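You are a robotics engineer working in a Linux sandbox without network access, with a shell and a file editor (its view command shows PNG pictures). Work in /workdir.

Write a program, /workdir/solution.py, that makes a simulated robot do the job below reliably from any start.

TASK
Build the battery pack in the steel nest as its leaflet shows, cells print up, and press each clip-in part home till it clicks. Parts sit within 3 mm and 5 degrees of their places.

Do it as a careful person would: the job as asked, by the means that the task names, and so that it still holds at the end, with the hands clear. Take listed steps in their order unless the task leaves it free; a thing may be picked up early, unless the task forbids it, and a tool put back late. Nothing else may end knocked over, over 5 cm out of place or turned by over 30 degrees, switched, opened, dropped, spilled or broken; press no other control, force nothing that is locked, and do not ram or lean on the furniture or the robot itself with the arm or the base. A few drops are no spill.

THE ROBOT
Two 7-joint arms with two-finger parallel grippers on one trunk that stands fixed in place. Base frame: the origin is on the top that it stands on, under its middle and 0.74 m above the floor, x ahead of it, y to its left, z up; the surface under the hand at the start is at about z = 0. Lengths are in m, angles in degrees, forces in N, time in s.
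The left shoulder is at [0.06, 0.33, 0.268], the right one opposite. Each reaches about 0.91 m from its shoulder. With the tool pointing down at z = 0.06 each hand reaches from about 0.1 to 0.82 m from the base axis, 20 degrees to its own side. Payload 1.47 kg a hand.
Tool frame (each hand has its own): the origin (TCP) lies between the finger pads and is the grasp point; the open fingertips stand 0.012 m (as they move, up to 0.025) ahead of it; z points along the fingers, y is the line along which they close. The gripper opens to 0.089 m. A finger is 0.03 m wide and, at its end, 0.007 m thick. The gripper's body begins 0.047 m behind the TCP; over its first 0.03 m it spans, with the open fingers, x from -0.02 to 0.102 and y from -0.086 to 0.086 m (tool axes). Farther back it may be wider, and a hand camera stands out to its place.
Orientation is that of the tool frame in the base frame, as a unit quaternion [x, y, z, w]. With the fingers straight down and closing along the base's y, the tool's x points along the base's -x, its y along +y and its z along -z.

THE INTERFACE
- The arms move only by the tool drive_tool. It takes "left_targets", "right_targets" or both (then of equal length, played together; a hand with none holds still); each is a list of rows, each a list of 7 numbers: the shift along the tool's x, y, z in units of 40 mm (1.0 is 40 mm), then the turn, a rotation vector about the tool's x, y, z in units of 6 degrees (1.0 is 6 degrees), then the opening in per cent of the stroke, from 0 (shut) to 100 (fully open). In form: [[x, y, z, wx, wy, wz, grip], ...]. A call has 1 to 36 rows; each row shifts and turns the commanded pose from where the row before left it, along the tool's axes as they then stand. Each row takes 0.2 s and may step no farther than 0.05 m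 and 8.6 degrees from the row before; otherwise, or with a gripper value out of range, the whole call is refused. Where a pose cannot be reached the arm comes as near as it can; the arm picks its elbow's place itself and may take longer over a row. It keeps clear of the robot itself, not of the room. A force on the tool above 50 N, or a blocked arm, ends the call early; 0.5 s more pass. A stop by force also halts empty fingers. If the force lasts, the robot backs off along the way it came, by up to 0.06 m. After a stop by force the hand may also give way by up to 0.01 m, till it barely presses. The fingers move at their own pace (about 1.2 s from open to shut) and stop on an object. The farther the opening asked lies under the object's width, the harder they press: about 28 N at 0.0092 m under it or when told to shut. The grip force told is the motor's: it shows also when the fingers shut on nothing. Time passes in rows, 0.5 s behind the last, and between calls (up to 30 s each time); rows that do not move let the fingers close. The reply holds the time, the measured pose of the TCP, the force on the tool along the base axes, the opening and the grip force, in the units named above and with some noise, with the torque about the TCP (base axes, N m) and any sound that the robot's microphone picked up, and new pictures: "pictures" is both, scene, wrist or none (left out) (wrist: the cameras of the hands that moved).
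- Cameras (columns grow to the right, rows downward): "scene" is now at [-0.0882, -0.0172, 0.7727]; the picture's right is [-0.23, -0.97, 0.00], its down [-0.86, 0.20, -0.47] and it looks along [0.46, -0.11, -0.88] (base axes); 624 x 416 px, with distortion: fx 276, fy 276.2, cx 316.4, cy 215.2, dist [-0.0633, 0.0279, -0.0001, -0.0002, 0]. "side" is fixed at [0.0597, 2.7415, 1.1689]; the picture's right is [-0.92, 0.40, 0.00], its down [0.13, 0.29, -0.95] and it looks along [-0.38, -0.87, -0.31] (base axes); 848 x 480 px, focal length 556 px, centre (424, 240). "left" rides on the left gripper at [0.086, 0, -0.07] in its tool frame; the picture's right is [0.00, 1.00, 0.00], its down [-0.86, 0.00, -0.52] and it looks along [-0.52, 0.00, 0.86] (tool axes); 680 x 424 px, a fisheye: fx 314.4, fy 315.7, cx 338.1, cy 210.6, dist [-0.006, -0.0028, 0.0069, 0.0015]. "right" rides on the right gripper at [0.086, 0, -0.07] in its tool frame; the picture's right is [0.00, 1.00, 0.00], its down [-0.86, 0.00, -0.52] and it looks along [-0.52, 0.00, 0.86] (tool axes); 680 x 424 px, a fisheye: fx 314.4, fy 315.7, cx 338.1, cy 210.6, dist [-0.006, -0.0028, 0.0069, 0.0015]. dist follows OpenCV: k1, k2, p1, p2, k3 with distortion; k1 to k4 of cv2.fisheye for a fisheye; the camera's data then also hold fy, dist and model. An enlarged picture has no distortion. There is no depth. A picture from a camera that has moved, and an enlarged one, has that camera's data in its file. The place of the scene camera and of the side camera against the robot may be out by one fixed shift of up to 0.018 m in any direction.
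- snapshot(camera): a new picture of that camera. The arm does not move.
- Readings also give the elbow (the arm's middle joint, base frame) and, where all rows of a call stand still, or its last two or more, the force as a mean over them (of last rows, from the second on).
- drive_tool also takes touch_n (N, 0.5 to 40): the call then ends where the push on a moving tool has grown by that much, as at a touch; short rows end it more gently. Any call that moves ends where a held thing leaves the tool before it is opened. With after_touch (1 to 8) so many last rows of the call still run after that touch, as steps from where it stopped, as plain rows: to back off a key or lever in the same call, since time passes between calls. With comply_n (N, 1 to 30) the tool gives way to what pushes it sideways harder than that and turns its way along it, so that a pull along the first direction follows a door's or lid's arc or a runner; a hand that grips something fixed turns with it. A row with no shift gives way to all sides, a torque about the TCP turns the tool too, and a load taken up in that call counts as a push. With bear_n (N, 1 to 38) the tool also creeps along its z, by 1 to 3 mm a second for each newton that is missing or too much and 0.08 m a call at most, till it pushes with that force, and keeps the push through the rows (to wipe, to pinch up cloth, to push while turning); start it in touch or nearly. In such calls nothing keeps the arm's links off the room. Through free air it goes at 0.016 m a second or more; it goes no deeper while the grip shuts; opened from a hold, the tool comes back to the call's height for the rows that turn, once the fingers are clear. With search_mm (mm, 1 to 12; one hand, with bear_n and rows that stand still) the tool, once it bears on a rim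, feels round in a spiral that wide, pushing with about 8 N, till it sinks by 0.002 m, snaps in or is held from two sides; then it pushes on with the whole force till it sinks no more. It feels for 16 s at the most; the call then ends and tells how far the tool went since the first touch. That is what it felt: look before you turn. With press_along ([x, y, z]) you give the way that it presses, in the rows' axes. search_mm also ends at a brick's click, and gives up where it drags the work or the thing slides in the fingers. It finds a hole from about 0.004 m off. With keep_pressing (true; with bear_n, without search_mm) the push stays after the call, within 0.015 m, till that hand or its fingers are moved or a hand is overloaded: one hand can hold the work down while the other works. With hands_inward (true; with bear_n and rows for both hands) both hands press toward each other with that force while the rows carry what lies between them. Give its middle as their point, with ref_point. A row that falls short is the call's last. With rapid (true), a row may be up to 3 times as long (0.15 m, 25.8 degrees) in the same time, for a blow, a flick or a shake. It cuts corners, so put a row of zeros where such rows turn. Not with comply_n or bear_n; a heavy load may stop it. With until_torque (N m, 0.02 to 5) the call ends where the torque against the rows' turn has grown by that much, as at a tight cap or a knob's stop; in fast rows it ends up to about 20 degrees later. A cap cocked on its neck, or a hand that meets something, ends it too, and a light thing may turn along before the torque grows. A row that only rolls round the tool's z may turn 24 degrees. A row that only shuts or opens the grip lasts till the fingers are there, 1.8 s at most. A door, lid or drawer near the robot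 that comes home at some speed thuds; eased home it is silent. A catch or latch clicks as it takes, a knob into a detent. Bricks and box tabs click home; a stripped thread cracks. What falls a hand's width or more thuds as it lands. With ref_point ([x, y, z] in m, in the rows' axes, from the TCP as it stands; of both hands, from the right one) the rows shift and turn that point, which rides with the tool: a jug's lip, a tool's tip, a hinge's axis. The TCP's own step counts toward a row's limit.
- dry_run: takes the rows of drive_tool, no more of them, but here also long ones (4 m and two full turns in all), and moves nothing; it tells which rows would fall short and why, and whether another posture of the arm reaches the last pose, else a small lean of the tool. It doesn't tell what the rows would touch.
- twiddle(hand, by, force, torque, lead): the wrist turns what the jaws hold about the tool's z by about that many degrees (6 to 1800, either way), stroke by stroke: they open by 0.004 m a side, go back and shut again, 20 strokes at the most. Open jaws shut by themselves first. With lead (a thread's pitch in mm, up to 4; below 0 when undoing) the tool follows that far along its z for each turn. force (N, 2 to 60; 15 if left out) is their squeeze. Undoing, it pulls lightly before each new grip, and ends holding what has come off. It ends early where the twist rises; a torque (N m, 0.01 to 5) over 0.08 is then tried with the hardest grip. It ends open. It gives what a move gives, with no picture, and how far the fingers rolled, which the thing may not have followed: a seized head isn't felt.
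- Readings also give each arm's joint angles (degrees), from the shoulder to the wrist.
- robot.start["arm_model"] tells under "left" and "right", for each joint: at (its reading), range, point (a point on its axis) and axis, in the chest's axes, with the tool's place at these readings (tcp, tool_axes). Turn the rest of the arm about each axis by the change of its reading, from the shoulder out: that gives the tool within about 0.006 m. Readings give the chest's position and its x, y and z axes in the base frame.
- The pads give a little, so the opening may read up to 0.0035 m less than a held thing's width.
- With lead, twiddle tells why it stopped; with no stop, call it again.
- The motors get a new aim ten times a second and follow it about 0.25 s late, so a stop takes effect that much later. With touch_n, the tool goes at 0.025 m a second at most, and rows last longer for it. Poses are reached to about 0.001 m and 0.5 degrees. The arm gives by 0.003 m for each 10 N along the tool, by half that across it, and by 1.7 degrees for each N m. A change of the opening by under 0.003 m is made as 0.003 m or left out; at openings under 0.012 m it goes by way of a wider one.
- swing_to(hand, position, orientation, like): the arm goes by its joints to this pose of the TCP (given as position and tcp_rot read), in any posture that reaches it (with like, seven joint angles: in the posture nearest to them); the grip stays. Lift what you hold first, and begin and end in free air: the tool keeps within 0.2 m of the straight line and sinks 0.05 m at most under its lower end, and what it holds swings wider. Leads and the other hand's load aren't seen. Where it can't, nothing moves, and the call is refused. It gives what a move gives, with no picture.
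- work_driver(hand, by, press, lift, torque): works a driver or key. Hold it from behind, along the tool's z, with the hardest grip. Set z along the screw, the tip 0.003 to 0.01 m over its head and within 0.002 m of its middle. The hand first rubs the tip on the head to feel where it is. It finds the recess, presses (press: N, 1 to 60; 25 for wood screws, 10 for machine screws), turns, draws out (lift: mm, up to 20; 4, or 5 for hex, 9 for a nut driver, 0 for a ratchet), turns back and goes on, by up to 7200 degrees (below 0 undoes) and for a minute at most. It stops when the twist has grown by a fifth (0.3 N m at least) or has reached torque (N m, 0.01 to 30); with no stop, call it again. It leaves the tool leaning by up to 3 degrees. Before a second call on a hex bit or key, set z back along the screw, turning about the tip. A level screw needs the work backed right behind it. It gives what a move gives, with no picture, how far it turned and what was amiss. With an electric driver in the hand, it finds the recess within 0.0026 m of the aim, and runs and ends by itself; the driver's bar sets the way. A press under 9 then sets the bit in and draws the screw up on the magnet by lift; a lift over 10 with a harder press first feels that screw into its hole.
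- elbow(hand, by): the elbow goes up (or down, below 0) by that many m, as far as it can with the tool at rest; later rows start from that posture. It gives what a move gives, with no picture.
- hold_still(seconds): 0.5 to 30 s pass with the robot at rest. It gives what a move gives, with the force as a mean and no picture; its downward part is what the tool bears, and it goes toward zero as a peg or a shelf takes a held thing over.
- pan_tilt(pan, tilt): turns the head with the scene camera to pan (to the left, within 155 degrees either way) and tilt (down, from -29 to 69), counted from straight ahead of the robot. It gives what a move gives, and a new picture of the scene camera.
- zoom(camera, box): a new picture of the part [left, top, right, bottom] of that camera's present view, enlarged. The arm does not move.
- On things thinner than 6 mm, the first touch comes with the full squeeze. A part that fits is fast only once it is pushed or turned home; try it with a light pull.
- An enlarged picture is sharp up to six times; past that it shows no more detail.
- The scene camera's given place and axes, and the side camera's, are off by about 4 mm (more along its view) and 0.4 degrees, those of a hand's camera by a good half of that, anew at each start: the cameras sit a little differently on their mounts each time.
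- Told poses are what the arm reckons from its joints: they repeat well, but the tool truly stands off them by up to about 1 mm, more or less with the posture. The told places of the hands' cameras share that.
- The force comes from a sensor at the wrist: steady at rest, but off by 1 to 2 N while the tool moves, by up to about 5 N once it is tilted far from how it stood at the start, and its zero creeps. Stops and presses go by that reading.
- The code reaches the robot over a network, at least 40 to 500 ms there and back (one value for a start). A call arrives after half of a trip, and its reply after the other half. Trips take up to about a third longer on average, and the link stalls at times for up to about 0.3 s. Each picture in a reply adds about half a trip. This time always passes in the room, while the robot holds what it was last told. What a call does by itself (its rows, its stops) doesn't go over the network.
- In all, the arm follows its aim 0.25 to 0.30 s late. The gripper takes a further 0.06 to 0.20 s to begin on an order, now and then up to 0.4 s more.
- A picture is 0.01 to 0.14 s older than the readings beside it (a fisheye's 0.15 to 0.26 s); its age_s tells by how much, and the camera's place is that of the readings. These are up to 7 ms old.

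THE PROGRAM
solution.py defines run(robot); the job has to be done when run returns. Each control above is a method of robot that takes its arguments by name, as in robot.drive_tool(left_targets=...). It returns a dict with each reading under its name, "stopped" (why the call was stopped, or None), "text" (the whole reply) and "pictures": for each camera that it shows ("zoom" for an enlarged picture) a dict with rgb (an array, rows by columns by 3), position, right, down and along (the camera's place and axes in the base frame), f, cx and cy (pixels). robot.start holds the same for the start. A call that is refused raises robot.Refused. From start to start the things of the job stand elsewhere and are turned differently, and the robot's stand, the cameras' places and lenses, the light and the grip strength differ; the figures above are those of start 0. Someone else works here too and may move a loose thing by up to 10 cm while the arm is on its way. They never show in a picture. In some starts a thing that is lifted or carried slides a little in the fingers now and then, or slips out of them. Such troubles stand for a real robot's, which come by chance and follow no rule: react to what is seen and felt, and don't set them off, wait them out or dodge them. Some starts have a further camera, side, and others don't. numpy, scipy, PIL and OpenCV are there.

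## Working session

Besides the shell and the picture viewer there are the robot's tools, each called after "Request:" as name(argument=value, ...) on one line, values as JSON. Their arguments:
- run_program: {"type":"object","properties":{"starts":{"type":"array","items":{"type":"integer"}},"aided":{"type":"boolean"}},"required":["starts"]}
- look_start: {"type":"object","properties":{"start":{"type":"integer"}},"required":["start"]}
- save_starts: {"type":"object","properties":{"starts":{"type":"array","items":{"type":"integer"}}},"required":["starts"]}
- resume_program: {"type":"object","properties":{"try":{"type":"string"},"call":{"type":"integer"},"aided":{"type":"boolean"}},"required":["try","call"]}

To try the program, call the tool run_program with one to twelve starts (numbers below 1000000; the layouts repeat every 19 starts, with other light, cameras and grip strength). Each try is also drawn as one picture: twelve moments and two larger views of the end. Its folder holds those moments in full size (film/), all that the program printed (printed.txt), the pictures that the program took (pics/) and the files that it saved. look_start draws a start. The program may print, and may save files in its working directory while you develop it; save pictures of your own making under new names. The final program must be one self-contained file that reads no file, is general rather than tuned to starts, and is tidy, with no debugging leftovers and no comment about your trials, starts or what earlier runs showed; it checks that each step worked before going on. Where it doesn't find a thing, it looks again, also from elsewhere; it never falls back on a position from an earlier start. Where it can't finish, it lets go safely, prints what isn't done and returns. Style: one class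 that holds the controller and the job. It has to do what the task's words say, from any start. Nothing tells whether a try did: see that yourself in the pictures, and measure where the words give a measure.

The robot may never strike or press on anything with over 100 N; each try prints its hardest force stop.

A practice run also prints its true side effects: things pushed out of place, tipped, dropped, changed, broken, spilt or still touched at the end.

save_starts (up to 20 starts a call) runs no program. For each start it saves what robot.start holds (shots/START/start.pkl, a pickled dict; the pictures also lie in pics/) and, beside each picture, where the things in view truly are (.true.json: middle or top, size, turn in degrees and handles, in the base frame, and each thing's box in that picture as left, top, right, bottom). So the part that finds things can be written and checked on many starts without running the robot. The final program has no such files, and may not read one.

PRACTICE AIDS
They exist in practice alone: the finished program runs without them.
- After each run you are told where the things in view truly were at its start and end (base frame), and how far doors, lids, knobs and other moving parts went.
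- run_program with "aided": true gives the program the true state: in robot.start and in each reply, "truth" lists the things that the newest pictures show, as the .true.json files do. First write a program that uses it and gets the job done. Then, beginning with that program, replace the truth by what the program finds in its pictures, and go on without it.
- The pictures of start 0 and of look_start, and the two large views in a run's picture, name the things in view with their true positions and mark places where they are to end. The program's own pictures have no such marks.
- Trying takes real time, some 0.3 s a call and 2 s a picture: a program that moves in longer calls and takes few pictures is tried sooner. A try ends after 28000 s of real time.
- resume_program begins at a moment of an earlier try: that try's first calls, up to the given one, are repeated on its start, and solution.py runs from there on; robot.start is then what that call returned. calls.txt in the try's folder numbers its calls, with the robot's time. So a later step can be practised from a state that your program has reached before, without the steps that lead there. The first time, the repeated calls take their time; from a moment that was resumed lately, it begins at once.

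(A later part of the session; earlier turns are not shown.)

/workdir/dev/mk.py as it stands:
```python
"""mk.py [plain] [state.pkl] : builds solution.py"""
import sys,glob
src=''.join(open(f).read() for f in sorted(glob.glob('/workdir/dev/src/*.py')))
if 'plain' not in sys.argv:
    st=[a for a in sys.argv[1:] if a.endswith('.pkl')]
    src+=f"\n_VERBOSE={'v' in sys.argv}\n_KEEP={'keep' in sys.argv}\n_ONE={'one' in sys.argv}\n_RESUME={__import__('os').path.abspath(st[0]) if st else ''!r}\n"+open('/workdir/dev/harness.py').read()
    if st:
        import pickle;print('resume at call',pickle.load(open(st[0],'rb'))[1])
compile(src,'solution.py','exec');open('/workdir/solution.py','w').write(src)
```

```bash
cd /workdir/dev; cat src/10* src/20*
```

```text
# ------------------------------------------------------------------------------------ shapes
# A shape is a list of six-sided solids. Each part is drawn as it sits in the pack: the origin is
# under its middle, x points to the pack's terminal end and z up.

FACES = np.array([[0, 2, 3, 1], [4, 5, 7, 6], [0, 1, 5, 4], [2, 6, 7, 3], [0, 4, 6, 2], [1, 3, 7, 5]])
EDGES = [(*sorted(set(FACES[i]) & set(FACES[j])), i, j)
         for i, j in itertools.combinations(range(6), 2) if set(FACES[i]) & set(FACES[j])]


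def solid(colour, x, y, z, taper=0.0, bevel=0.0):
    """A box from its three ranges; one number stands for a range about zero.

    taper draws the top in: on all sides, or by (low x, high x, low y, high y).
    """
    x, y, z = (r if np.ndim(r) else (-r, r) for r in (x, y, z))
    corners = lattice(z, y, x)[:, ::-1].copy()
    x0, x1, y0, y1 = np.broadcast_to(taper, 4)
    corners[4:, :2] += [[x0, y0], [-x1, y0], [x0, -y1], [-x1, -y1]]
    return [Record(colour=colour, corners=corners, bevel=bevel)]


def placed(solids, where):
    return [Record(colour=s.colour, corners=carry(where, s.corners), bevel=s.bevel) for s in solids]


def paired(solids, axis=1):
    """The solids together with their mirror images along the axis."""
    flip = 1 - 2 * np.eye(3)[axis]
    order = np.arange(8) ^ (1 << axis)
    return solids + [Record(colour=s.colour, corners=s.corners[order] * flip, bevel=s.bevel) for s in solids]


def post(colour, x, y, z, taper):
    """A box whose top, between the last two heights, is drawn in."""
    return solid(colour, x, y, z[:2]) + solid(colour, x, y, z[1:], taper)


def socket(colour, at, outer, inner, z, lead_in):
    """Four walls round a hole that widens between the last two heights."""
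    sides = post(colour, outer[0], (inner[1], outer[1]), z, (0, 0, lead_in, 0))
    ends = post(colour, (inner[0], outer[0]), outer[1], z, (lead_in, 0, 0, 0))
    return placed(paired(sides) + paired(ends, 0), pose((*at, 0)))


DRAWINGS = {
    "nest": solid("steel", 88, 41.8, (3, 15), bevel=0.6)
    + paired(post("white", (73.7, 81.2), 18, (15, 17.5, 20.3), 1.45), 0)
    + paired(paired(post("white", (48.2, 68.2), (27.55, 35.1), (15, 17.5, 20.3), 1.45), 0)),
    "kit board": solid("beige", 280, (-85, 215), (-8, 0)),
    "holders": socket("grey", (250, 96.5), (10, 15), (7, 12), (0, 3.5, 5), 1)
    + socket("grey", (250, 25), (6, 12.7), (0.9, 7.6), (0, 5.5, 6.1), 0.35)
    + solid("grey", (130, 135), (87, 112), (0, 8)) + solid("grey", (185, 190), (87, 112), (0, 8))
    + solid("grey", (145, 175), (163, 191), (0, 8)),
    "chassis": solid("black", 73, 26.95, (0, 7.75), bevel=0.6)
    + paired(post("black", (-66.9, -54.1), (18.64, 24.06), (7.75, 27.9, 29.9), 1.17)
             + post("black", (-1.95, 10.7), (18.64, 24.06), (7.75, 27.9, 29.9), 1.17)
             + post("black", (10.65, 14.1), (12.05, 24.06), (7.75, 27.9, 29.9), 1.0)
             + post("black", (66.8, 70.5), (21, 24.06), (7.75, 13.9, 15.8), 1.0))
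    + post("black", (-69.1, -66.7), 24.06, (7.75, 27.9, 29.9), 1.0)
    + socket("black", (22.35, 0), (7.8, 16.8), (5.3, 14.35), (7.75, 9.8, 11.3), 0.94),
    "protection board": solid("green", 16.95, 20.4, (0, 1.35))
    + socket("white", (8, 0), (8.8, 13.8), (6.23, 11.24), (1.35, 4.5, 6), 1.03)
    + socket("black", (-9, 0), (4.44, 10.85), (1.08, 7.47), (1.35, 8, 10), 1.25),
    "cell": solid("blue", 38, 17.95, (0, 10), bevel=1.2) + solid("amber", (31.2, 37.2), 17, (10, 10.1))
    + paired(solid("steel", (38, 44.3), (3.9, 9.1), (4.9, 5.2))),
    "spacer pad": solid("pink", 37.95, 18, (0, 4), bevel=0.3),
    "tab bridge": solid("white", 4, 12.9, (0, 1.2), -1.1) + solid("white", 5.1, 14, (1.2, 23.1))
    + paired(solid("copper", (-5.2, -0.5), (3.5, 9.5), (23.1, 23.2)) + solid("copper", (-5.2, -5.1), (3.5, 9.5), (4, 23.1))),
    "terminal block": solid("black", 5.1, 10.1, (0, 1.3), -0.9) + post("black", 6, 11, (1.3, 31.6, 33.5), 1.26)
    + paired(solid("gold", 3.6, (0.5, 3.9), (33.5, 33.6)) + solid("gold", 3.6, (4.9, 8.3), (33.5, 33.6))),
    "fuse": solid("red", 2.45, 9.5, (6.6, 18.45), bevel=0.5) + paired(solid("steel", 0.3, (2, 7.2), (0, 6.6))),
    "cover": paired(solid("yellow", 73.1, (24.5, 26.95), (0, 27.3)) + solid("yellow", 73.1, (11.6, 26.95), (27.3, 29.8)))
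    + paired(solid("yellow", (70.7, 73.1), 26.95, (0, 27.3)), 0)
    + solid("yellow", (-73.1, 49.5), 26.95, (27.3, 29.8)) + solid("yellow", (62.8, 73.1), 26.95, (27.3, 29.8))
    + solid("black", (-61, 28.8), 19.75, (29.8, 29.95)),
    "terminal cap": solid("orange", 9.05, 14.05, (7.2, 10.75))
    + placed(socket("orange", (0, 0), (9, 14), (6.23, 11.23), (0, 5.7, 7.2), 0.96), pose((0, 0, 7.2), 180 * Y)),
}


def planes_of(solids):
    """The outward planes of the solids' faces: solid, face, (normal, offset)."""
    quads = np.array([s.corners for s in solids])[:, FACES]
    normals = unit(np.cross(quads[:, :, 2] - quads[:, :, 0], quads[:, :, 3] - quads[:, :, 1]))
    return np.dstack([normals, -np.sum(normals * quads.mean(2), axis=2)])


def heights_over(planes, points):
    """How far the points are outside the planes: face, solid, point."""
    return np.swapaxes(planes, 0, 1).astype(np.float32) @ np.c_[points, np.ones(len(points))].T.astype(np.float32)


def inside(planes, points):
    return (heights_over(planes, points).max(0) < 0).any(0)


def hidden(planes, points, eye):
    """Which of the points one of the solids hides from the eye."""
    start, end = heights_over(planes, points) + 0.02, heights_over(planes, eye[None]) + 0.02
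    near = ~((start > 0) & (end > 0)).any(0).all(1)
    start, slope = start[:, near], end[:, near] - start[:, near]
    crossing = -start / np.where(np.abs(slope) < 1e-6, 1e-6, slope)
    enter = np.where(slope < 0, crossing, 0).max(0, initial=0)
    leave = np.where(slope >= 0, crossing, 1).min(0, initial=1)
    return (enter < leave - 1e-4).any(0)


def edge_samples(solids, planes, step):
    """Points along the edges that show, with the edge's direction and its two faces' normals."""
    rows = []
    for body, faces in zip(solids, planes):
        for a, b, i, j in EDGES:
            along = body.corners[b] - body.corners[a]
            count = max(1, round(norm(along) / step)) if norm(along) > 1.4 else 0
            rows += [[*(body.corners[a] + along * (k + 0.5) / count), *unit(along), *faces[i, :3], *faces[j, :3], body.bevel]
                     for k in range(count)]
    rows = np.array(rows)
    points, along, first, second = (rows[:, k:k + 3] for k in (0, 3, 6, 9))
    buried, seam = True, False
    for own, other in ((first, second), (second, first)):
        inward = np.cross(along, own)
        inward *= -np.sign(np.sum(inward * other, axis=1))[:, None]
        covered = inside(planes, points + 0.2 * inward + 0.1 * own)
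        goes_on = inside(planes, points - 0.2 * inward - 0.03 * own) & ~inside(planes, points - 0.2 * inward + 0.03 * own)
        buried, seam = buried & covered, seam | (goes_on & ~covered)
    rows = rows[~(buried | seam)]
    return Record(points=rows[:, :3], along=rows[:, 3:6], first=rows[:, 6:9], second=rows[:, 9:12], bevel=rows[:, 12:])


def face_samples(solids, planes, step):
    """Points spread over the faces that show, with their normals, colours and areas."""
    points, normals, colours, areas = [], [], [], []
    for body, faces in zip(solids, planes):
        for (a, b, c, d), plane in zip(body.corners[FACES], faces):
            sides = norm(b - a), norm(d - a)
            if min(sides) < 1.2:
                continue
            shares = lattice(*[(np.arange(n) + 0.5) / n for n in (max(2, round(side / step)) for side in sides)])
            for u, v in shares:
                points.append((1 - v) * ((1 - u) * a + u * b) + v * ((1 - u) * d + u * c))
                normals.append(plane[:3])
                colours.append(body.colour)
                areas.append(sides[0] * sides[1] / len(shares))
    points, normals, colours, areas = map(np.array, (points, normals, colours, areas))
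    show = ~inside(planes, points + 0.05 * normals)
    return Record(points=points[show], normals=normals[show], colours=colours[show], areas=areas[show])


def shape_of(solids):
    corners = np.concatenate([s.corners for s in solids])
    low, high = corners.min(0), corners.max(0)
    size, planes = norm(high - low), planes_of(solids)
    return Record(solids=solids, planes=planes, corners=corners, low=low, high=high, middle=(low + high) / 2, size=size,
                  edges=edge_samples(solids, planes, size / 40), faces=face_samples(solids, planes, size / 18))


def apart(shape, a, b):
    """How far any corner of the shape moves from pose a to pose b."""
    return norm(carry(a, shape.corners) - carry(b, shape.corners), axis=1).max()


def twins(shape, where, axes):
    """The pose, and what a half turn about each of the axes through the shape's middle makes of it."""
    return [where] + [where @ pose(shape.middle) @ pose(turn=180 * axis) @ pose(-shape.middle) for axis in axes]


def levelled(shape, where):
    """The pose turned about the shape's middle till it lies flat, with its lowest point as high as before."""
    up = np.argmax(np.abs(where[2, :3]))
    middle = pose(carry(where, shape.middle[None])[0])
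    flat = middle @ pose(turn=Rotation.align_vectors([Z], [where[:3, up] * np.sign(where[2, up])])[0].as_matrix()) @ inv(middle) @ where
    return shifted(flat, (carry(where, shape.corners)[:, 2].min() - carry(flat, shape.corners)[:, 2].min()) * Z)


def resting_turns(shape, tilts):
    """The ways in which a shape can lie: on any face that it can stand on, the broad ones also tilted."""
    turns, extent = [], shape.high - shape.low
    for up in np.vstack([np.eye(3), -np.eye(3)]):
        footing = extent[up == 0].min() / (extent @ np.abs(up))
        if footing > 0.1:
            flat = pose(turn=Rotation.align_vectors([Z], [up])[0].as_matrix())
            leans = [pose(turn=tilt * np.array([np.cos(a), np.sin(a), 0])) for tilt in tilts if footing > 0.9
                     for a in np.linspace(0, 2 * np.pi, tilt // 2, endpoint=False)]
            turns += [pose(turn=yaw * Z) @ lean @ flat for lean in [np.eye(4)] + leans for yaw in range(0, 360, 9)]
    return np.array(turns) @ pose(-shape.middle)


SHAPES = {kind: shape_of(solids) for kind, solids in DRAWINGS.items()}
SHAPES["kit"] = shape_of(DRAWINGS["kit board"] + DRAWINGS["nest"])
RESTING = {kind: resting_turns(shape, (12, 24)) for kind, shape in SHAPES.items()}
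RESTING["kit"] = np.array([pose(turn=yaw * Z) for yaw in range(0, 360, 2)]) @ pose(-SHAPES["kit"].middle)

# The colour that tells which way round a part lies, where its outline hardly does.
MARKS = {"tab bridge": "copper", "terminal block": "gold", "cell": "amber"}

# The parts that squash in a grip.
SOFT = {"spacer pad"}

# The axes about which a half turn leaves a part as it was.
SYMMETRIES = {"spacer pad": (X, Y, Z), "terminal block": (Z,), "fuse": (Z,), "terminal cap": (Z,)}

# The leaflet's steps: the part, its place on the chassis, and whether it clips in.
STEPS = [("chassis", (0, 0, 0), False), ("protection board", (48, 0, 11.2), True), ("cell", (-28, 0, 7.8), False),
         ("spacer pad", (-28, 0, 17.8), False), ("cell", (-28, 0, 21.8), False), ("tab bridge", (22.35, 0, 7.8), True),
         ("terminal block", (56, 0, 12.6), True), ("fuse", (39, 0, 14.6), True), ("cover", (0, 0, 7.8), True),
         ("terminal cap", (56, 0, 39), True)]
CHASSIS_IN_NEST = pose((0, 0, 15))
BLOCK_IN_HOLDER = pose((250, 96.5, 0))
FUSE_IN_HOLDER = pose((250, 25, 0))
FUSE_HOLDER = shape_of(placed(DRAWINGS["holders"][8:16], inv(FUSE_IN_HOLDER)))

# The hand, in its tool frame.

PAD_HALF_WIDTH = 14.7
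PAD_LENGTH = 38.8
FULL_OPENING = 88.9
HAND_BODY = (solid("white", 27, 52, (-100, -47)) + solid("white", 38, 50, (-170, -100))
             + solid("black", (-62, -35), 18, (-127, -82)) + solid("black", (68, 108), 24, (-106, -65))
             + solid("white", 48, 48, (-290, -170)))


def finger_reach(opening):
    """How far the fingertips stand ahead of the tool's origin."""
    return 24.05 - 55 * (1 - np.sqrt(1 - ((opening / 2 - 9) / 55) ** 2))


def fingertips(opening):
    """The pad, the plate and the rib of each finger."""
    side, tip = opening / 2, finger_reach(opening)
    return paired(solid("black", PAD_HALF_WIDTH, (side - 0.1, side + 2.1), (tip - PAD_LENGTH, tip), bevel=0.4)
                  + solid("black", 15.5, (side + 2.1, side + 7.1), (tip - PAD_LENGTH, tip - 0.9))
                  + solid("black", 7.6, (side + 7.1, side + 14), (tip - PAD_LENGTH, tip - 10.3)))


def finger_solids(opening):
    side, root = opening / 2, finger_reach(opening) - PAD_LENGTH
    return fingertips(opening) + paired(solid("black", 14, (side + 1, side + 46), (-60, root), (0, 0, 0, 26)))


def wire_points(solids, step):
    """Points along all edges of the solids."""
    return np.concatenate([np.linspace(s.corners[a], s.corners[b], int(norm(s.corners[b] - s.corners[a]) / step) + 2)
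                           for s in solids for a, b, _, _ in EDGES])


HAND_BODY_POINTS = np.concatenate([wire_points(HAND_BODY, 25), face_samples(HAND_BODY, planes_of(HAND_BODY), 25).points])


def hand_points(opening):
    return np.vstack([HAND_BODY_POINTS, wire_points(finger_solids(opening), 10)])


OPEN_FINGERS = shape_of(fingertips(FULL_OPENING))
ARM_COLUMN = solid("white", 55, 55, (0, 14)) + solid("white", 42, 42, (0, 340))
HEAD_POLE = solid("black", (-110, 35), 40, (0, 800))

# The room that a hand leaves to the robot itself, as upright posts: x, y, radius and height.
HEAD_POSTS = [(-50, 0, 50, 800)]
OWN_POSTS = [(0, 0, 69, 140), (0, 0, 55, 280), (20, 0, 60, 60)]
OTHER_ARM_POSTS = [(0, 0, 115, 650)]
POSTURE_SEEDS = np.array([[0, 0, 0, 120, 0, 60, 0], [-60, 0, 60, 140, 60, 60, 0], [60, 0, -60, 140, -60, 60, 0],
                          [0, 10, 30, 150, 140, 0, 0], [0, 10, -30, 150, -140, 0, 0]], float)

# Room that is left for whatever else stands on the table: round the kit board (in the nest's
# frame), and everywhere as long as the kit board has not been found.
OUTSKIRTS = (solid("", (370, 900), 700, (0, 140)) + solid("", (-900, -400), 700, (0, 140)) + solid("", (-400, -305), 700, (0, 30))
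             + [s for k in range(8) for s in solid("", 900, (250 + 20 * k, 700), (0, 35 * (k + 1)))])
UNEXPLORED = solid("", 1200, 1200, (0, 250))

# ---------------------------------------------------------------------------------- pictures

FREE = (20, 20, 20, 20, 20, 20)
LEVEL = (20, 20, 2, 0.03, 0.03, 20)
FIXED = (0.001,) * 6
CAMERA_PLAY = (0.3, 0.3, 0.3, 0.25, 0.25, 0.15)
MOUNT_PLAY = (2.5, 2.5, 3, 0.3, 0.3, 0.3)

# Each colour as it looks beside the kit board: its ranges of hue, of saturation and of brightness.
USUAL_WHITE = np.array([0.78, 0.75, 0.71], np.float32)
ANY_HUE = (-200, 200)
TINTS = {
    "black": (ANY_HUE, (-1, 0.10), (0, 0.72)), "grey": (ANY_HUE, (-1, 0.10), (0.45, 0.88)),
    "steel": (ANY_HUE, (-1, 0.09), (0.65, 2)), "white": (ANY_HUE, (-1, 0.08), (0.70, 2)),
    "beige": (ANY_HUE, (-1, 0.06), (0.75, 1.2)), "blue": ((-152, -136), (0.28, 1), (0.55, 2)),
    "green": ((132, 160), (0.12, 1), (0.45, 1.1)), "pink": ((-34, -12), (0.10, 0.2), (0.70, 2)),
    "red": ((-9, 6), (0.24, 1), (0.45, 2)), "orange": ((19, 31), (0.25, 1), (0.55, 2)),
    "copper": ((18, 55), (0.10, 1), (0.35, 2)), "amber": ((35, 46), (0.20, 1), (0.60, 2)),
    "gold": ((40, 54), (0.18, 1), (0.45, 2)), "yellow": ((45, 55), (0.25, 1), (0.55, 2)),
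}


def likeness(tones, colour):
    """How well each tone, given relative to the kit board's, passes for the colour: 0 to 1."""
    red, green, blue = np.moveaxis(tones, -1, 0)
    chroma, brightness = red - (green + blue) / 2 + 0.866j * (green - blue), tones.max(-1)
    result = 1
    for value, (low, high), ramp in zip((np.angle(chroma, deg=True), np.abs(chroma) / brightness, brightness), TINTS[colour], (8, 0.05, 0.12)):
        result = result * np.clip(1 + np.minimum(value - low, high - value) / ramp, 0, 1)
    return result.astype(np.float32)


def camera_pose(picture):
    axes = np.transpose([picture["right"], picture["down"], picture["along"]])
    return pose(1000 * np.array(picture["position"]), Rotation.from_matrix(axes).as_matrix())


def pixels(view, seen):
    """Where points, given in the camera's frame, lie in an enlarged picture."""
    return seen[..., :2] / np.maximum(seen[..., 2:], 1) * view.f + view.centre


def tones_at(view, at, blur):
    """The blurred picture's colours at a grid of places, on a scale on which steps in dark and in bright parts count alike."""
    level = max(0, round(2 * np.log2(blur / 0.8)))
    shrink = 2 ** max(0, (level - 1) // 2)
    if level not in view.cache:
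        image = cv2.GaussianBlur(np.sqrt(view.rgb.astype(np.float32) / 255 + 0.002), (0, 0), 0.8 * 2 ** (level / 2))
        view.cache[level] = np.uint16(60000 * image[::shrink, ::shrink])
    at = np.float32(at / shrink)
    return cv2.remap(view.cache[level], at[..., 0], at[..., 1], cv2.INTER_LINEAR, borderMode=cv2.BORDER_REPLICATE) / np.float32(60000)


def in_picture(view, at):
    return np.all((at > 4) & (at < np.array(view.rgb.shape[1::-1]) - 5), axis=-1)


def edges_across(view, at, normals, step):
    """Looks for steps in colour along each normal: their offsets, in steps, and their strengths."""
    offsets = np.arange(-8, 9)
    line = at[:, None] + step * offsets[:, None] * normals[:, None]
    sideways = 2 * step * normals[:, None, ::-1] * [1, -1]
    profile = sum(tones_at(view, line + k * sideways, 0.6 * step) for k in (-1, 0, 1)) / 3
    slope = norm(profile[:, 2:] - profile[:, :-2], axis=2)
    before, here, after = slope[:, :-2], slope[:, 1:-1], slope[:, 2:]
    fine = np.clip(0.5 * (before - after) / np.minimum(before - 2 * here + after, -1e-9), -0.5, 0.5)
    return offsets[2:-2] + fine, ((here >= before) & (here > after)) * here ** 2 / (here ** 2 + 0.02 ** 2)


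def edge_maps(image):
    """For eight directions of the normal: how much of an edge each pixel is."""
    dx, dy = (cv2.Sobel(image, cv2.CV_32F, *order) / 8 for order in ((1, 0), (0, 1)))
    xx, xy, yy = (np.sum(a * b, axis=2) for a, b in ((dx, dx), (dx, dy), (dy, dy)))
    energy = xx + yy + 1e-9
    maps = [energy / (energy + 0.025 ** 2) * ((xx * np.cos(a) ** 2 + xy * np.sin(2 * a) + yy * np.sin(a) ** 2) / energy) ** 4
            for a in np.arange(8) * np.pi / 8]
    return [cv2.GaussianBlur(m.astype(np.float32), (0, 0), 0.6) for m in maps]


def outline_seen(edges, eye):
    """Where the edges appear from the eye, allowing for their bevels; which face it; which are silhouette."""
    sight = unit(eye - edges.points)
    first, second = np.sum(sight * edges.first, axis=1), np.sum(sight * edges.second, axis=1)
    outward, grazing = unit(edges.first + edges.second), unit(np.cross(edges.along, sight))
    grazing *= np.sign(np.sum(grazing * outward, axis=1))[:, None]
    silhouette = first * second < 0
    points = edges.points + edges.bevel * (np.where(silhouette[:, None], grazing, outward) - edges.first - edges.second)
    return points, np.maximum(first, second) > 0.03, silhouette




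def sketch_of(shape):
    """A few edge points of the shape, followed by a few face points, and from which sides each of them shows."""
    if not hasattr(shape, "sketch"):
        edges, faces = (np.linspace(0, len(s.points) - 1, n).astype(int) for s, n in ((shape.edges, 150), (shape.faces, 70)))
        points, sights = np.vstack([shape.edges.points[edges], shape.faces.points[faces]]), unit(lattice(*[(-1, -0.35, 0.35, 1)] * 3))
        colours, colour_index = np.unique(shape.faces.colours[faces], return_inverse=True)
        shape.sketch = Record(
            points=points, ahead=shape.edges.points[edges] + shape.edges.along[edges], middle=shape.middle, sights=sights,
            normals=[np.vstack([side[edges], shape.faces.normals[faces]]) for side in (shape.edges.first, shape.edges.second)],
            shown=np.array([~hidden(shape.planes, points, shape.middle + 400 * sight) for sight in sights]),
            areas=shape.faces.areas[faces], colours=colours, colour_index=colour_index)
    return shape.sketch


def cast_sketch(sketch, poses, eye, height):
    """Casts the sketch, in each of the poses, from the eye on to a level plane.

    Gives for each point the map that it is to be looked up in (eight edge directions, then the
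    colours), its place and its weight.
    """
    rays, count = [carry(poses, points) - eye for points in (sketch.points, sketch.ahead)], len(sketch.ahead)
    cast, ahead = (eye[:2] + ray[..., :2] * ((height - eye[2]) / ray[..., 2:]) for ray in rays)
    along = ahead - cast[:, :count]
    directions = np.round(np.arctan2(along[..., 0], -along[..., 1]) * 8 / np.pi).astype(int) % 8
    sight = unit(carry(inv(poses), eye[None])[:, 0] - sketch.middle)
    first, second = (sight @ normals.T for normals in sketch.normals)
    weights = sketch.shown[np.argmax(sight @ sketch.sights.T, axis=1)] * (np.maximum(first, second) > 0.1)
    edges = weights[:, :count] * np.where(first * second < 0, 1, 0.4)[:, :count] * np.minimum(np.hypot(*along.T).T, 1)
    faces = weights[:, count:] * np.maximum(first[:, count:], 0) * sketch.areas
    weights = [share * group / (group.sum(1, keepdims=True) + 1e-6) for group, share in ((edges, 0.7), (faces, 0.3))]
    return np.c_[directions, np.tile(8 + sketch.colour_index, (len(poses), 1))], cast, np.hstack(weights)
```

```bash
cd /workdir/dev; cat lg.sh; ls /workdir | head -60; ls -d /workdir/*/033* /workdir/033* 2>/dev/null; ./lg.sh 033 "install(fuse" 7000
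```

```text
#!/bin/bash
# lg.sh rundir from-pattern [maxchars]
sed -n "/$2/,\$p" /workdir/runs/$1*/log.txt | grep -v "<locate\|fit inspect.*\] *d\[ *-\?0\. \+-\?0\. \+-\?0\.\]\|fit <genexpr> o[0-9]* e0.[89]\|<install\|^ *locate(\|^ *bring(" | sed -e 's/^ *//' -e "s/drive {'touch_n': \([0-9.]*\)}/t\1/" -e "s/drive {'bear_n': \([0-9.]*\)}/b\1/" -e 's/  */ /g' -e 's/\[ /[/g' -e 's/ \]/]/g' | grep -v "^feel(right) -> 0$" | cut -c1-200 | head -c ${3:-6000}
dev
pics
runs
shots
solution.py
start0
/workdir/runs/033_start80
install(fuse) @486 t0
identify o001 e0.82 c0.93 ev0.77 st4 [232.2 227.3 -5.1]r[125.4 -4.2 124.2] mk-0.0
best_plan(fuse) -> right rough cost15.3 w19.0 lean20/20 tip[3.6 -8.3 9.2]
pick(fuse) @494 t19
#495 drive {} p[458.2 -324.1 92.9] F[-0.1 -0.7 -1.1] gap25.6 g0 
fit pick o002 e0.72 c0.92 ev0.45 st2 [233. 228.1 -4.4]r[125.1 -4.7 125.] d[0.8 -0.7 1.2]
#503 t2.5 p[497.4 -322.7 28.9] F[0.2 -0.5 -0.1] gap25.6 g0 TOUCH 
feel(right) -> 2.54
#505 drive {} p[497.4 -322.8 29.1] F[0.1 -1.2 0.1] gap18.3 g22 
<measure_load -> True [9. 9.2 24.6]r[58.6 83.7 -83.7]
<measure_load -> True [9. 9.2 24.6]r[58.6 83.7 -83.7]
#512 t4 p[389. -140.1 37.] F[0.4 -0.2 0.5] gap18.3 g23 TOUCH 
feel(right) -> 2.15
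identify o003 e0.85 c0.98 ev0.80 st4 [68.7 118.9 3.1]r[-2.8 -89.5 -2.9] mk-0.0
best_plan(fuse) -> right holder cost9.3 w19.0 lean60/30 tip[11.5 0. 9.2]
pick(fuse) @523 t85
#524 drive {} p[389.3 -149.1 101.9] F[0.5 -0.4 -0.4] gap26.0 g0 
fit pick o004 e0.82 c1.00 ev0.68 st1 [69.1 119.5 3.3]r[-2.7 -90.2 -2.7] d[0.6 -0.4 0.8]
#531 t2.5 p[391.8 -120.2 33.8] F[-0.1 -0.4 0.5] gap26.0 g0 TOUCH 
feel(right) -> 2.47
#533 drive {} p[390.6 -118.8 33.7] F[0.6 -0.5 1.3] gap18.8 g23 
<measure_load -> True [-5. 0.1 38.1]r[172.9 0.3 -49.1]
fit sight o006 e0.88 c1.00 ev1.17 st1 [250.3 25.5 1.2]r[-0. -0.1 0.1] d[0.5 -0.3 1.2]
<measure_load -> True [-4.9 0.2 38.1]r[173.1 0.5 -49.3]
#546 t4 p[295.4 -306. 37.5] F[-0.2 0.2 0.1] gap18.8 g24 TOUCH 
feel(right) -> 0.39
identify o008 e0.77 c0.99 ev0.42 st1 [250.2 25.4 1.3]r[0.7 -4.5 0.2] mk-0.0
best_plan(fuse) -> right SEAT cost3.1 w19.0 lean10/10 tip[-11.2 0. 14.8]
pick(fuse) @559 t163
#560 drive {} p[311.5 -298.4 100.6] F[0.2 -0.5 0.2] gap25.6 g0 
fit pick o009 e0.62 c0.93 ev0.28 st1 [249. 25.2 0.6]r[-0. 0.1 0.1] d[-0. 0.5 -0.6]
#567 t2.5 p[295.2 -322.2 45.] F[0.2 -0.1 -0.6] gap25.6 g0 
#569 drive {} p[294.9 -322.3 46.1] F[0.6 -2.1 -0.2] gap18.8 g24 
<measure_load -> True [-15.1 -0.1 37.2]r[0.2 166.2 -1.1]
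fit sight o011 e0.82 c0.77 ev1.92 st0 [-0.7 0.6 15.7]r[-0. 0.1 -0.1] d[0.6 0.7 0.7]
<measure_load -> True [-15.2 0.1 37.3]r[0.6 166.6 -1.6]
#581 t4 p[270.9 -113.6 82.1] F[0.9 0. 0.] gap18.8 g24 TOUCH 
feel(right) -> 5.79
#582 drive {} p[271.4 -112.8 81.9] F[0.2 -2.5 2.7] gap18.8 g24 
#583 drive {} p[271.8 -112.8 81.5] F[-2.1 -2.6 7.5] gap18.8 g24 
#584 drive {} p[271.7 -112.3 81.1] F[-2.7 -4.1 13.2] gap18.8 g24 
#585 drive {} p[272. -111.3 80.6] F[-4.1 -2.4 15.] gap18.8 g24 
#586 drive {} p[272.1 -111.4 79.9] F[-2.7 -1.1 16.1] gap18.8 g24 
#587 drive {} p[271.9 -111.5 79.6] F[-3.7 1. 17.8] gap18.8 g24 
#588 drive {} p[271.8 -111.8 79.6] F[-1.9 2.6 15.7] gap18.8 g24 
#589 drive {} p[272. -111.5 78.8] F[-3.4 1.8 19.9] gap18.8 g25 
inspect(fuse) @592 t252
fit inspect o013 e0.83 c0.84 ev0.57 st6 [38.9 0.5 33.7]r[-1.5 -6.4 -0.6]
<inspect -> None [-0.1 0.5 4.1]r[-1.5 -6.4 -0.6] off2.5,4.5
press(fuse) @601 t263
#605 t3.0 p[269.7 -109.7 84.1] F[0.2 -0.5 0.4] gap0.0 g23 TOUCH 
feel(right) -> 7.04
#606 drive {} p[269.8 -109.5 83.8] F[-1. -1.8 4.6] gap0.0 g22 
#607 drive {} p[269.9 -109.5 83.7] F[-3. -1.4 9.3] gap0.0 g22 
#608 drive {} p[269.8 -110.2 83.5] F[-2.2 0. 12.3] gap0.0 g22 
#609 drive {} p[269.7 -110.3 83.4] F[-2. -1.4 16.8] gap0.0 g22 
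#610 drive {} p[270.1 -110.8 83.3] F[-3.2 -1.2 21.] gap0.0 g22 
#611 drive {} p[268.5 -111.9 80.2] F[-0.8 -0.3 18.2] gap0.0 g22 ['heard: snap']
inspect(fuse) @613 t298
fit inspect o014 e0.83 c0.84 ev0.50 st1 [39. 0.6 30.3]r[2.2 -0.8 -0.6]
<inspect -> None [-0. 0.6 0.7]r[2.2 -0.8 -0.6] off0.6,1.1
park(right) -> True
```

```bash
cd /workdir/dev; cat st3.py; python st3.py 031 | cut -c1-260
```

```text
import glob,re,sys
for f in sorted(sum([glob.glob(f'/workdir/runs/{p}*/log.txt') for p in sys.argv[1:]],[])):
    s=open(f).read()
    if 'install(fuse' not in s: continue
    s=s[s.index('install(fuse'):].split('install(cover')[0];out='';on=False;p0=None
    for l in s.split('\n'):
        l=re.sub(r' +',' ',l.strip()).replace('[ ','[')
        if l.startswith('best_plan'):
            on='SEAT' in l
            if on: out+='\n  '+l[l.index('lean'):]
        if not on: continue
        if 'measure_load' in l: p0=None;hold=l.split('True')[-1]
        m=re.match(r"#\d+ drive (\{.*\}) p\[(.*?)\] F\[(.*?)\](.*)",l)
        if m and ("touch_n': 4" in m[1] or "touch_n': 3.0" in m[1]): p0=list(map(float,m[2].split()));out+=f'\n    '+('held'+hold if '4' in m[1] else 'press')+':'
        elif m and p0 and m[1]=='{}':
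            p=list(map(float,m[2].split()));F=list(map(float,m[3].split()))
            out+=f" {p[2]-p0[2]:.1f}/{F[2]:.0f}"+('SNAP' if 'snap' in l else '')
        if l.startswith('feel') and p0: out+=l.split('>')[1]+'|'
        if l.startswith('<inspect'): out+=' => '+l[17:];p0=None
        if l.startswith(('pick(','identify')): p0=None
    print(f.split('/')[3],out[:900])
031_start58 
  lean10/10 tip[11.2 0. 14.8]
    held [-12.7 0.1 36.7]r[179.6 0.3 5.8]: 5.88| -0.1/3 -0.4/7 -1.2/12 -1.3/16 -1.3/21 -1.4/26 -1.4/24 -1.4/25 -1.4/28
    held [-12.7 0.1 36.7]r[179.6 0.3 5.8]: 4.88| 0.0/5 -0.1/9 -0.4/15 -0.4/19 -0.5/23 -0.5/28
    held [-12.7 0.1 36.7]r[179.6 0.3 5.8]: 5.70| -0.1/3 -0.4/7 -1.0/12 -1.0/17 -1.1/21 -1.2/25 -1.2/24 -1.2/25 -1.2/28
    held [-12.7 0.1 36.7]r[179.6 0.3 5.8]: 4.99| -0.1/5 -0.3/10 -0.4/14 -0.5/19 -0.4/24 -0.4/25 -0.4/26 -0.4/29
    held [-12.7 0.1 36.7]r[179.6 0.3 5.8]: 5.01| 0.0/4 -0.1/8 -0.3/14 -0.4/18 -0.4/23 -0.4/27 -0.4/25 -0.4/26 -0.4/26 -0.4/29
    held [-12.7 0.1 36.7]r[179.6 0.3 5.8]: 5.92| 0.2/2 -0.5/6 -0.9/10 -1.2/15 -1.2/19 -1.3/23 -1.3/25 -1.3/27 => [0.5 -0.6 6.1]r[-0. -0. 0.8] off0.9,6.1
    press: 8.50| -0.2/5 -0.4/9 -0.8/12 -1.8/14 -2.2/17 -3.0/20 -5.8/18SNAP => [0.6 0.2 0.8]r[1.5 -1.5 0.4] off0.6,1.2
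031_start59 
  lean10/10 tip[11.2 0. 14.8]
    held [-15. -0.1 37.2]r[179.2 -0.4 13.1]: 4.48| -0.1/5 -0.5/8 -1.5/12 -1.6/20 -1.7/24 -1.7/25 -1.7/27 -1.7/26 -1.8/27 -1.8/29 => [-1.1 0.5 5.4]r[-0.5 -2. -0.2] off1.9,5.5
    press: 8.36| -0.3/5 -0.7/9 -1.1/12 -1.6/16 -5.3/14SNAP => [-0.5 0.5 0.8]r[0.1 -1.4 -0.5] off1.1,0.9
031_start62 
  lean15/15 tip[-11.2 0. 13.8]
    held [-14.2 -0. 34.8]r[0.1 165.1 -0.1]: 6.05| -0.5/5 -0.7/9 -1.4/10 -1.9/17 -2.2/22 -2.3/28 => [-0.4 -0.2 4.6]r[0.2 0.7 -0.1] off0.5,4.6
    press: 7.51| -0.1/5 -0.2/9 -0.6/12 -0.9/13 -4.2/12SNAP -4.4/16 => [-0.4 0.3 0.7]r[0. -0. -0.1] off0.5,0.7
031_start65 
  lean10/10 tip[11.2 0. 14.8]
    held [-14.6 0. 36. ]r[178.6 0. 17.9]: 4.38| -0.5/5 -0.7/10 -0.7/15 -0.8/18 -0.8/22 -0.9/26 -1.0/28 -1.0/29 => [-0.3 0.7 5.9]r[0.3 -6.8 -0.2] off2.6,6.2
    press: 9.18| -0.3/5 -1.1/8 -2.1/10 -4.8/10SNAP -5.6/13 -5.6/19 => [-0.3 0.7 0.8]r[0.5 -3.5 -0.4] off1.6,1.0
031_start76 
  lean10/10 tip[-11.2 0. 14.8]
    held [-13.9 -0.1 36.2]r[0.8 168. 0.4]: 6.23| -0.4/3 -0.6/8 -1.3/13 -2.2/15 -2.6/20 -2.7/21 -2.8/25 -2.8/28 => [0.2 0.5 4.5]r[0. -5.5 -0.1] off1.7,4.7
    press: 7.33| -0.1/5 -0.3/9 -0.7/12 -0.8/16 -1.2/20 -4.4/17SNAP => [0.1 0.6 0.9]r[1.1 -2.3 -0.4] off0.8,1.1
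031_start80 
  lean10/10 tip[11.2 0. 14.8]
    held [-14.7 -0. 37.6]r[179.3 0.2 14.4]: 5.10| 0.0/2 -0.2/7 -0.9/12 -1.3/14 -2.2/18 -2.3/22 -2.4/24 -2.4/26 => [-0.3 0.4 5. ]r[-0.2 -7.7 -0.2] off2.8,5.3
  lean3/10 tip[11.2 0. 14.8]
    held [-13.7 0.1 37.2]r[-178.6 -1.1 -16.9]: 1.03|
  lean5/5 tip[-11.6 0. 14.7]
    held [13. 0.1 37.5]r[179.5 0. -8.8]:
  lean10/10 tip[-11.2 0. 14.8]
    held [-14. -0.2 38. ]r[0.6 172.8 0.2]: 5.25| 0.0/6 -3.9/1 -5.5/1
  lean20/20 tip[-12.6 0. 15.4]
    held [16.3 -0. 35.2]r[-177.7 0. 28.1]: 0.17|
  lean15/15 tip[-11.2 0. 13.8]
  lean55/55 tip[5.3 0. 22.6]
    held [-22.6 -0.1 35.5]r[161.4 0.8 79.5]:
  lean25/25 tip[-14.3 0. 16.3]
    held [-19. 0.1 31.2]r[-0.3 152.9 -0.3]: 1.44|
  lean35/35 tip[-13.6 0. 21.2]
    press: 52.70|
  lean0/0 tip[10. 0. 14.9]
    held [11.1 -0. 37.8]r[0. -174.3 -0.1]:
031_start81 
  lean15/15 tip[11.2 0. 13.8]
    held [-16.4 -0.2 34.1]r[177.2 -0.8 31.6]: 8.50| -0.8/4 -1.9/9 -2.2/14 -3.7/16 -4.5/21 -4.7/25 -4.8/28 => [-0.3 0.6 3.8]r[0.2 0. -0.5] off0.7,3.8
    press: 6.47| -0.1/6 -0.3/11 -0.5/16 -0.7/19 -3.5/16SNAP => [-0.2 0.4 0.5]r[-0.4 -0.7 -0.3] off0.7,0.6
031_start83 
  lean10/10 tip[11.2 0. 14.8]
    held [-13.8 -0.2 36.2]r[179.1 -0.6 14.1]: 5.76| -0.2/5 -0.4/7 -1.1/11 -2.0/14 -2.1/19 -2.2/23 -2.3/27 => [-0.4 0.7 5. ]r[0.4 -2.4 -0.1] off1.3,5.2
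    press: 7.77| -0.2/5 -0.3/10 -0.5/12 -1.2/14 -1.6/19 -4.8/17SNAP => [-0.3 0.7 0.7]r[0.8 -1.1 -0.3] off0.9,0.9
031_start85 
  lean10/10 tip[-11.2 0. 14.8]
    held [-13.6 -0. 37.3]r[0.2 170.8 -0. ]: 5.66| -0.3/6 -0.5/8 -2.1/11 -2.9/13 -3.0/17 -3.1/22 -3.2/27 -3.2/29 => [0.4 0.5 3.6]r[-0.6 1.1 -0.4] off1.1,3.7
    press: 5.54| -0.2/6 -1.3/9 -2.5/9SNAP -2.9/12 -3.0/18 => [0.4 0.5 0.6]r[-0.2 2.1 -0.6] off1.3,0.7
031_start86 
  lean10/10 tip[11.2 0. 14.8]
    held [-14.7 -0. 38.3]r[179. -0.1 13.6]: 4.83| -0.1/5 -1.0/7 -2.0/9 -2.4/12 -2.5/18 -2.4/23 -2.5/27 -2.5/25 -2.5/26 -2.5/25 -2.5/28 => [-0.4 -0.3 4.2]r[-0.7 -5.1 0.3] off2.2,4.5
    press: 7.63| -0.2/4 -0.5/8 -0.8/12 -2.9/12SNAP -4.1/13 => [-0.3 0.1 0.6]r[0.1 -2.9 -0.1] off1.3,0.8
031_start87 
  lean5/5 tip[-9.6 0. 14.5]
    held [11.5 -0. 39.2]r[178.9 -0.6 -14.5]: 5.74| -0.4/5 -0.8/8 -1.9/10 -3.0/13 -3.8/15 -4.0/21 -4.2/25 -4.3/28 => [-0.2 -0.4 3.2]r[-1.7 0.2 -0.9] off0.5,3.5
    press: 6.84| -0.2/5 -0.5/10 -1.5/12 -2.9/11SNAP -3.2/15 => [-0.1 0.5 0.5]r[0.1 -1.2 -0.9] off0.9,0.5
```

```bash
cd /workdir/dev; python mk.py v one /workdir/runs/031_start80/state7.pkl
```

```text
resume at call 486
```

Request:
resume_program(try="031_start80", call=486, aided=true)

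```text
start 80: the program ran to its end; ended at 980 s after 139 calls; force stops 0; side effects: none; picture: runs/034_start80/film.png
truly, at the start (base frame, m): pack chassis middle [0.176, 0.112, 0.022], turned -46.0 degrees; pack cell middle [0.159, -0.115, 0.01], turned 160.0 degrees; spacer pad middle [0.448, -0.074, 0.01], turned -79.0 degrees; pack cell middle [0.299, -0.241, 0.013], turned -90.0 degrees; protection board middle [0.447, -0.24, 0.021], turned -90.0 degrees; tab bridge middle [0.224, -0.244, 0.013], turned -141.0 degrees; terminal block middle [0.367, -0.33, 0.025], turned -90.0 degrees; fuse middle [0.496, -0.322, 0.003], turned 86.0 degrees; pack cover middle [0.382, 0.068, 0.023], turned 165.0 degrees; terminal cap middle [0.419, -0.337, 0.014], turned 25.0 degrees; new anvil middle [0.365, 0.25, 0.019], turned -90.0 degrees; pack leaflet middle [0.628, -0.154, 0.133], turned -89.0 degrees; anvil holder middle [0.365, 0.25, 0.005], turned -90.0 degrees; pack kit board middle [0.335, -0.08, 0.008], turned -90.0 degrees; assembly nest middle [0.27, -0.08, 0.018], turned -90.0 degrees; stop bar middle [0.293, 0.4, 0.096], turned -90.0 degrees
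truly, at the end (base frame, m): pack chassis middle [0.271, -0.08, 0.038], turned -90.0 degrees; pack cell middle [0.271, -0.055, 0.051], turned -90.0 degrees; spacer pad middle [0.271, -0.052, 0.043], turned -90.0 degrees; pack cell middle [0.271, -0.055, 0.036], turned -90.0 degrees; protection board middle [0.271, -0.128, 0.039], turned -90.0 degrees; tab bridge middle [0.271, -0.102, 0.043], turned -91.0 degrees; terminal block middle [0.271, -0.136, 0.053], turned -90.0 degrees; fuse middle [0.271, -0.119, 0.047], turned 90.0 degrees; pack cover middle [0.382, 0.068, 0.023], turned 165.0 degrees; terminal cap middle [0.419, -0.337, 0.014], turned 25.0 degrees; folded work t-shirt middle [0.124, -0.829, 0.029], turned -89.0 degrees; work t-shirt middle [0.134, -0.544, 0.046], its own corners (two of the hem, then the upper outer ends) [[0.092, -0.641, 0.002], [0.11, -0.61, 0.002], [0.173, -0.641, 0.031], [0.16, -0.639, 0.004]], the middle of its top edge [0.156, -0.485, 0.079], 12% lying open; folded work t-shirt middle [0.141, -0.824, 0.009], turned -91.0 degrees; stop bar middle [0.293, 0.4, 0.096], turned -90.0 degrees; upper die shoe middle [0.287, 0.4, 0.073], turned -90.0 degrees; knurled nut middle [0.242, 0.4, 0.055], turned -90.0 degrees
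calls 625 real 327s home 8
```

```bash
cd /workdir/dev; ./lg.sh 034 "best_plan(fuse) -> right SEAT" 7000; grep -n "581\|580\|579" /workdir/runs/034_start80/calls.txt | cut -c1-400
```

```text
best_plan(fuse) -> right SEAT cost3.2 w19.0 lean10/10 tip[11.2 0. 14.8]
pick(fuse) @562 t177
#563 drive {} p[310.9 -296.6 101.5] F[0.2 -0.8 -0.1] gap25.6 g0 
fit pick o009 e0.68 c0.99 ev0.33 st3 [249.7 25. -0.]r[-0.5 0. 179.2] d[0.1 -0.2 -1.3]
#570 t2.5 p[294.9 -323.4 44.9] F[0.5 -0.4 -0.3] gap25.6 g0 
#572 drive {} p[295. -323.4 45.] F[0.6 -0.4 -0.3] gap18.8 g25 
DRV#573 from[295. -322.9 45.1] to[294.9 -322.7 77.5] err[-0.2 -0.5 -0.5] rot[0.1 -0.1 0.] n4 F[0.4 -0.5 -0.5]
<measure_load -> True [-13.6 -0. 36.4]r[-178.9 0.1 -18.8]
DRV#577 from[294.9 -322.8 77.4] to[270. -113.4 116.4] err[-0.6 -0.8 -0.2] rot[0.2 0.2 0.1] n1 F[0.5 -0.8 -0.7]
fit sight o011 e0.83 c0.77 ev1.90 st0 [-0.6 0.8 15.5]r[-0. 0.1 -0.1] d[0.8 0.6 0.5]
<measure_load -> True [-13.6 -0. 36.5]r[-178.9 0.3 -18.2]
DRV#582 from[269.4 -114.2 116.2] to[270.8 -112.7 116.4] err[0. 0.6 1.5] rot[-0.2 -0.1 -0.3] n2 F[0.9 -0.8 -0.6]
DRV#583 from[270.8 -112.4 117.2] to[270.8 -112.7 117.2] err[-0.1 0.5 0.6] rot[-0.2 -0.1 -0.3] n3 F[0.7 -0.7 -0.6]
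#584 t4 p[271.3 -111.5 80.3] F[0.2 -0.3 0.2] gap18.8 g24 TOUCH 
DRV#584 from[270.7 -112.6 117.4] to[270.8 -112.7 73.7] err[0.5 1.2 6.6] rot[0.1 -0. 0.2] n1 F[0.2 -0.3 0.2]
feel(right) -> 5.57
#585 drive {} p[271.2 -111.6 80.3] F[0.5 0. 3.5] gap18.8 g24 
#586 drive {} p[271.2 -111.7 80.3] F[-1.4 1. 8.2] gap18.8 g24 
#587 drive {} p[271.2 -111.6 79.6] F[-3.5 -0.1 12.9] gap18.8 g24 
#588 drive {} p[271.3 -111.9 79.1] F[-4.8 1.9 15.2] gap18.8 g24 
#589 drive {} p[271.2 -112.1 78.9] F[-3.8 3.1 16.4] gap18.8 g23 
#590 drive {} p[271.3 -112.3 78.6] F[-4.5 2.7 19.6] gap18.8 g24 
DRV#591 from[268.7 -116.9 69.3] to[271.3 -112.3 78.6] err[-0.2 0. 0.2] rot[0.1 0.2 -0.1] n2 F[0.1 -0.7 0.]
inspect(fuse) @593 t261
fit inspect o013 e0.83 c0.87 ev0.57 st6 [39.3 0.4 33.9]r[-0.2 -6.8 -0.1]
<inspect -> None [0.3 0.4 4.3]r[-0.2 -6.8 -0.1] off1.9,4.6
press(fuse) @602 t272
#606 t3.0 p[269.8 -110.1 84.5] F[0.5 -0.5 0.1] gap0.0 g22 TOUCH 
feel(right) -> 7.44
#607 drive {} p[269.9 -109.8 84.3] F[-0.9 -1.7 4.7] gap0.0 g22 
#608 drive {} p[269.8 -109.3 84.3] F[-2.4 -1.3 9.1] gap0.0 g22 
#609 drive {} p[270.3 -111.5 83.8] F[-2.1 -0.6 13.] gap0.0 g22 
#610 drive {} p[270.3 -111.1 83.7] F[-1.9 -1.5 17.2] gap0.0 g22 
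#611 drive {} p[270.3 -111.1 83.4] F[-1.5 -1.6 20.8] gap0.0 g22 
#612 drive {} p[269.4 -111.7 81.3] F[-0.3 -0.2 16.8] gap0.0 g22 ['heard: snap']
inspect(fuse) @614 t311
fit inspect o014 e0.83 c0.83 ev0.48 st3 [39.3 0.6 30.6]r[1.5 -1.4 -0.]
<inspect -> None [0.3 0.6 1.]r[1.5 -1.4 -0.] off0.6,1.3
park(right) -> True
367:367 581.1 s drive_tool
579:579 909.9 s zoom
580:580 911.1 s hold_still
581:581 911.2 s zoom
```

```bash
cd /workdir/dev; for s in 58 86; do echo "=== $s"; ./lg.sh 031_start$s "install(tab bridge" 60000 | sed '/install(terminal block/,$d' | grep -v "drive {}\|^fit\|^feel\|TOUCH" | cut -c1-170 | head -50; done
```

```text
=== 58
install(tab bridge) @288 t836
identify o038 e0.86 c1.00 ev0.94 st2 [199.5 -13.3 5.8]r[80. 62.5 -79.2] mk-0.0
identify o039 e0.83 c1.00 ev0.88 st5 [199.5 -13.4 5.9]r[59.2 -75.6 58.5] mk1.0
best_plan(tab bridge) -> right rough cost8.9 w29.0 lean20/20 tip[2.4 -0. 17.1]
pick(tab bridge) @301 t882
<measure_load -> True [16.9 -0. 20.2]r[-103.2 0. 147.4]
<measure_load -> True [16.9 -0. 20.2]r[-103.2 0. 147.4]
identify o041 e0.84 c1.00 ev0.99 st4 [70.3 122.2 6.5]r[12.7 -90.2 12.5] mk1.0
best_plan(tab bridge) -> right SEAT cost5.8 w28.0 lean55/35 tip[9.1 0. 14.2]
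pick(tab bridge) @328 t953
<measure_load -> True [0.8 -0.1 40.9]r[-171.3 0.2 54.9]
<measure_load -> True [4.2 0.1 39.]r[-167.4 0.2 65.5]
<bring -> False
put_away() @347 t1010
<measure_load -> True [0.8 -0.1 40.8]r[-171.4 -0.1 54.3]
<measure_load -> True [0.8 -0.1 40.8]r[-171.4 -0.1 54.1]
identify o048 e0.92 c0.88 ev0.96 st0 [-142.8 -58.2 0.4]r[0.1 -0.1 90.] mk1.0
best_plan(tab bridge) -> right SEAT cost1.3 w28.0 lean5/5 tip[10.1 0. 10.4]
pick(tab bridge) @369 t1062
#377 t2.5 p[219.9 62.4 42.3] F[-0.8 -0.2 0.4] gap34.5 g0 
<measure_load -> True [10.1 -0. 33.8]r[0.3 -174.3 0.2]
<measure_load -> True [10.2 0. 33.7]r[0.2 -174. 0.3]
inspect(tab bridge) @393 t1118
<inspect -> None [-0.9 0. 2.]r[-0.2 0.1 0.2] off0.9,2.0
press(tab bridge) @402 t1132
inspect(tab bridge) @412 t1166
<inspect -> None [-0.2 0.1 0.7]r[0.2 -1. 0.3] off0.6,0.8
=== 86
install(tab bridge) @399 t1071
identify o053 e0.86 c0.95 ev0.84 st1 [118. -100.8 -1.9]r[3.8 -90.2 3.7] mk-0.7
identify o054 e0.88 c0.94 ev0.90 st4 [118.3 -101.1 -1.9]r[3.7 -90.3 3.8] mk0.4
identify o055 e0.92 c0.95 ev0.95 st2 [118.5 -101.1 -1.8]r[3.7 -90.3 3.8] mk1.0
best_plan(tab bridge) -> right rough cost9.7 w24.0 lean20/20 tip[2.6 -5.4 11.6]
pick(tab bridge) @416 t1115
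<measure_load -> True [-6. -11.6 24.5]r[-77.6 54.3 54.3]
<measure_load -> True [-6. -11.6 24.5]r[-77.6 54.3 54.3]
identify o057 e0.74 c1.00 ev0.78 st0 [-136.6 -69.4 6.7]r[-43.4 -83.1 -43.1] mk1.0
best_plan(tab bridge) -> right SEAT cost6.2 w28.0 lean55/35 tip[9.1 0. 14.2]
pick(tab bridge) @443 t1174
<measure_load -> False [-20.9 -0.2 39.]r[-179.2 1.2 3.5]
put_away() @456 t1201
<bring -> False
spot(tab bridge) -> False [-157. -44. 10.3]r[90. -48.9 100.3]
identify o060 e0.78 c1.00 ev0.81 st4 [-144.3 -63.7 6.8]r[-42.2 -83.5 -41.9] mk1.0
best_plan(tab bridge) -> right SEAT cost7.4 w28.0 lean30/60 tip[3.2 0. 20.4]
pick(tab bridge) @470 t1228
<measure_load -> True [-16.2 0.1 37.6]r[0.4 119.8 -0.2]
<measure_load -> False [-10.9 0.7 39.3]r[0.3 143. 0.2]
<bring -> False
put_away() @494 t1271
<bring -> False
spot(tab bridge) -> False [-153.7 -13.9 13.3]r[137.4 -23.6 98.4]
identify o065 e0.84 c1.00 ev0.93 st2 [-131.9 -22.6 5.6]r[-13.5 -89.6 -13.5] mk0.9
best_plan(tab bridge) -> left SEAT cost6.3 w28.0 lean50/40 tip[8.3 0. 15.2]
pick(tab bridge) @508 t1297
park(right) -> True
<measure_load -> True [3.2 -0.1 41.]r[-168.3 0. 63.1]
<measure_load -> True [3. -0.1 41.1]r[-168.6 -0.3 62.]
inspect(tab bridge) @536 t1360
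<inspect -> None [0.8 -0.6 2.]r[0. -0.1 -0.] off1.0,2.0
press(tab bridge) @545 t1372
inspect(tab bridge) @558 t1403
<inspect -> None [0.8 -0.2 0.6]r[0. -1. -0.1] off0.8,0.7
```

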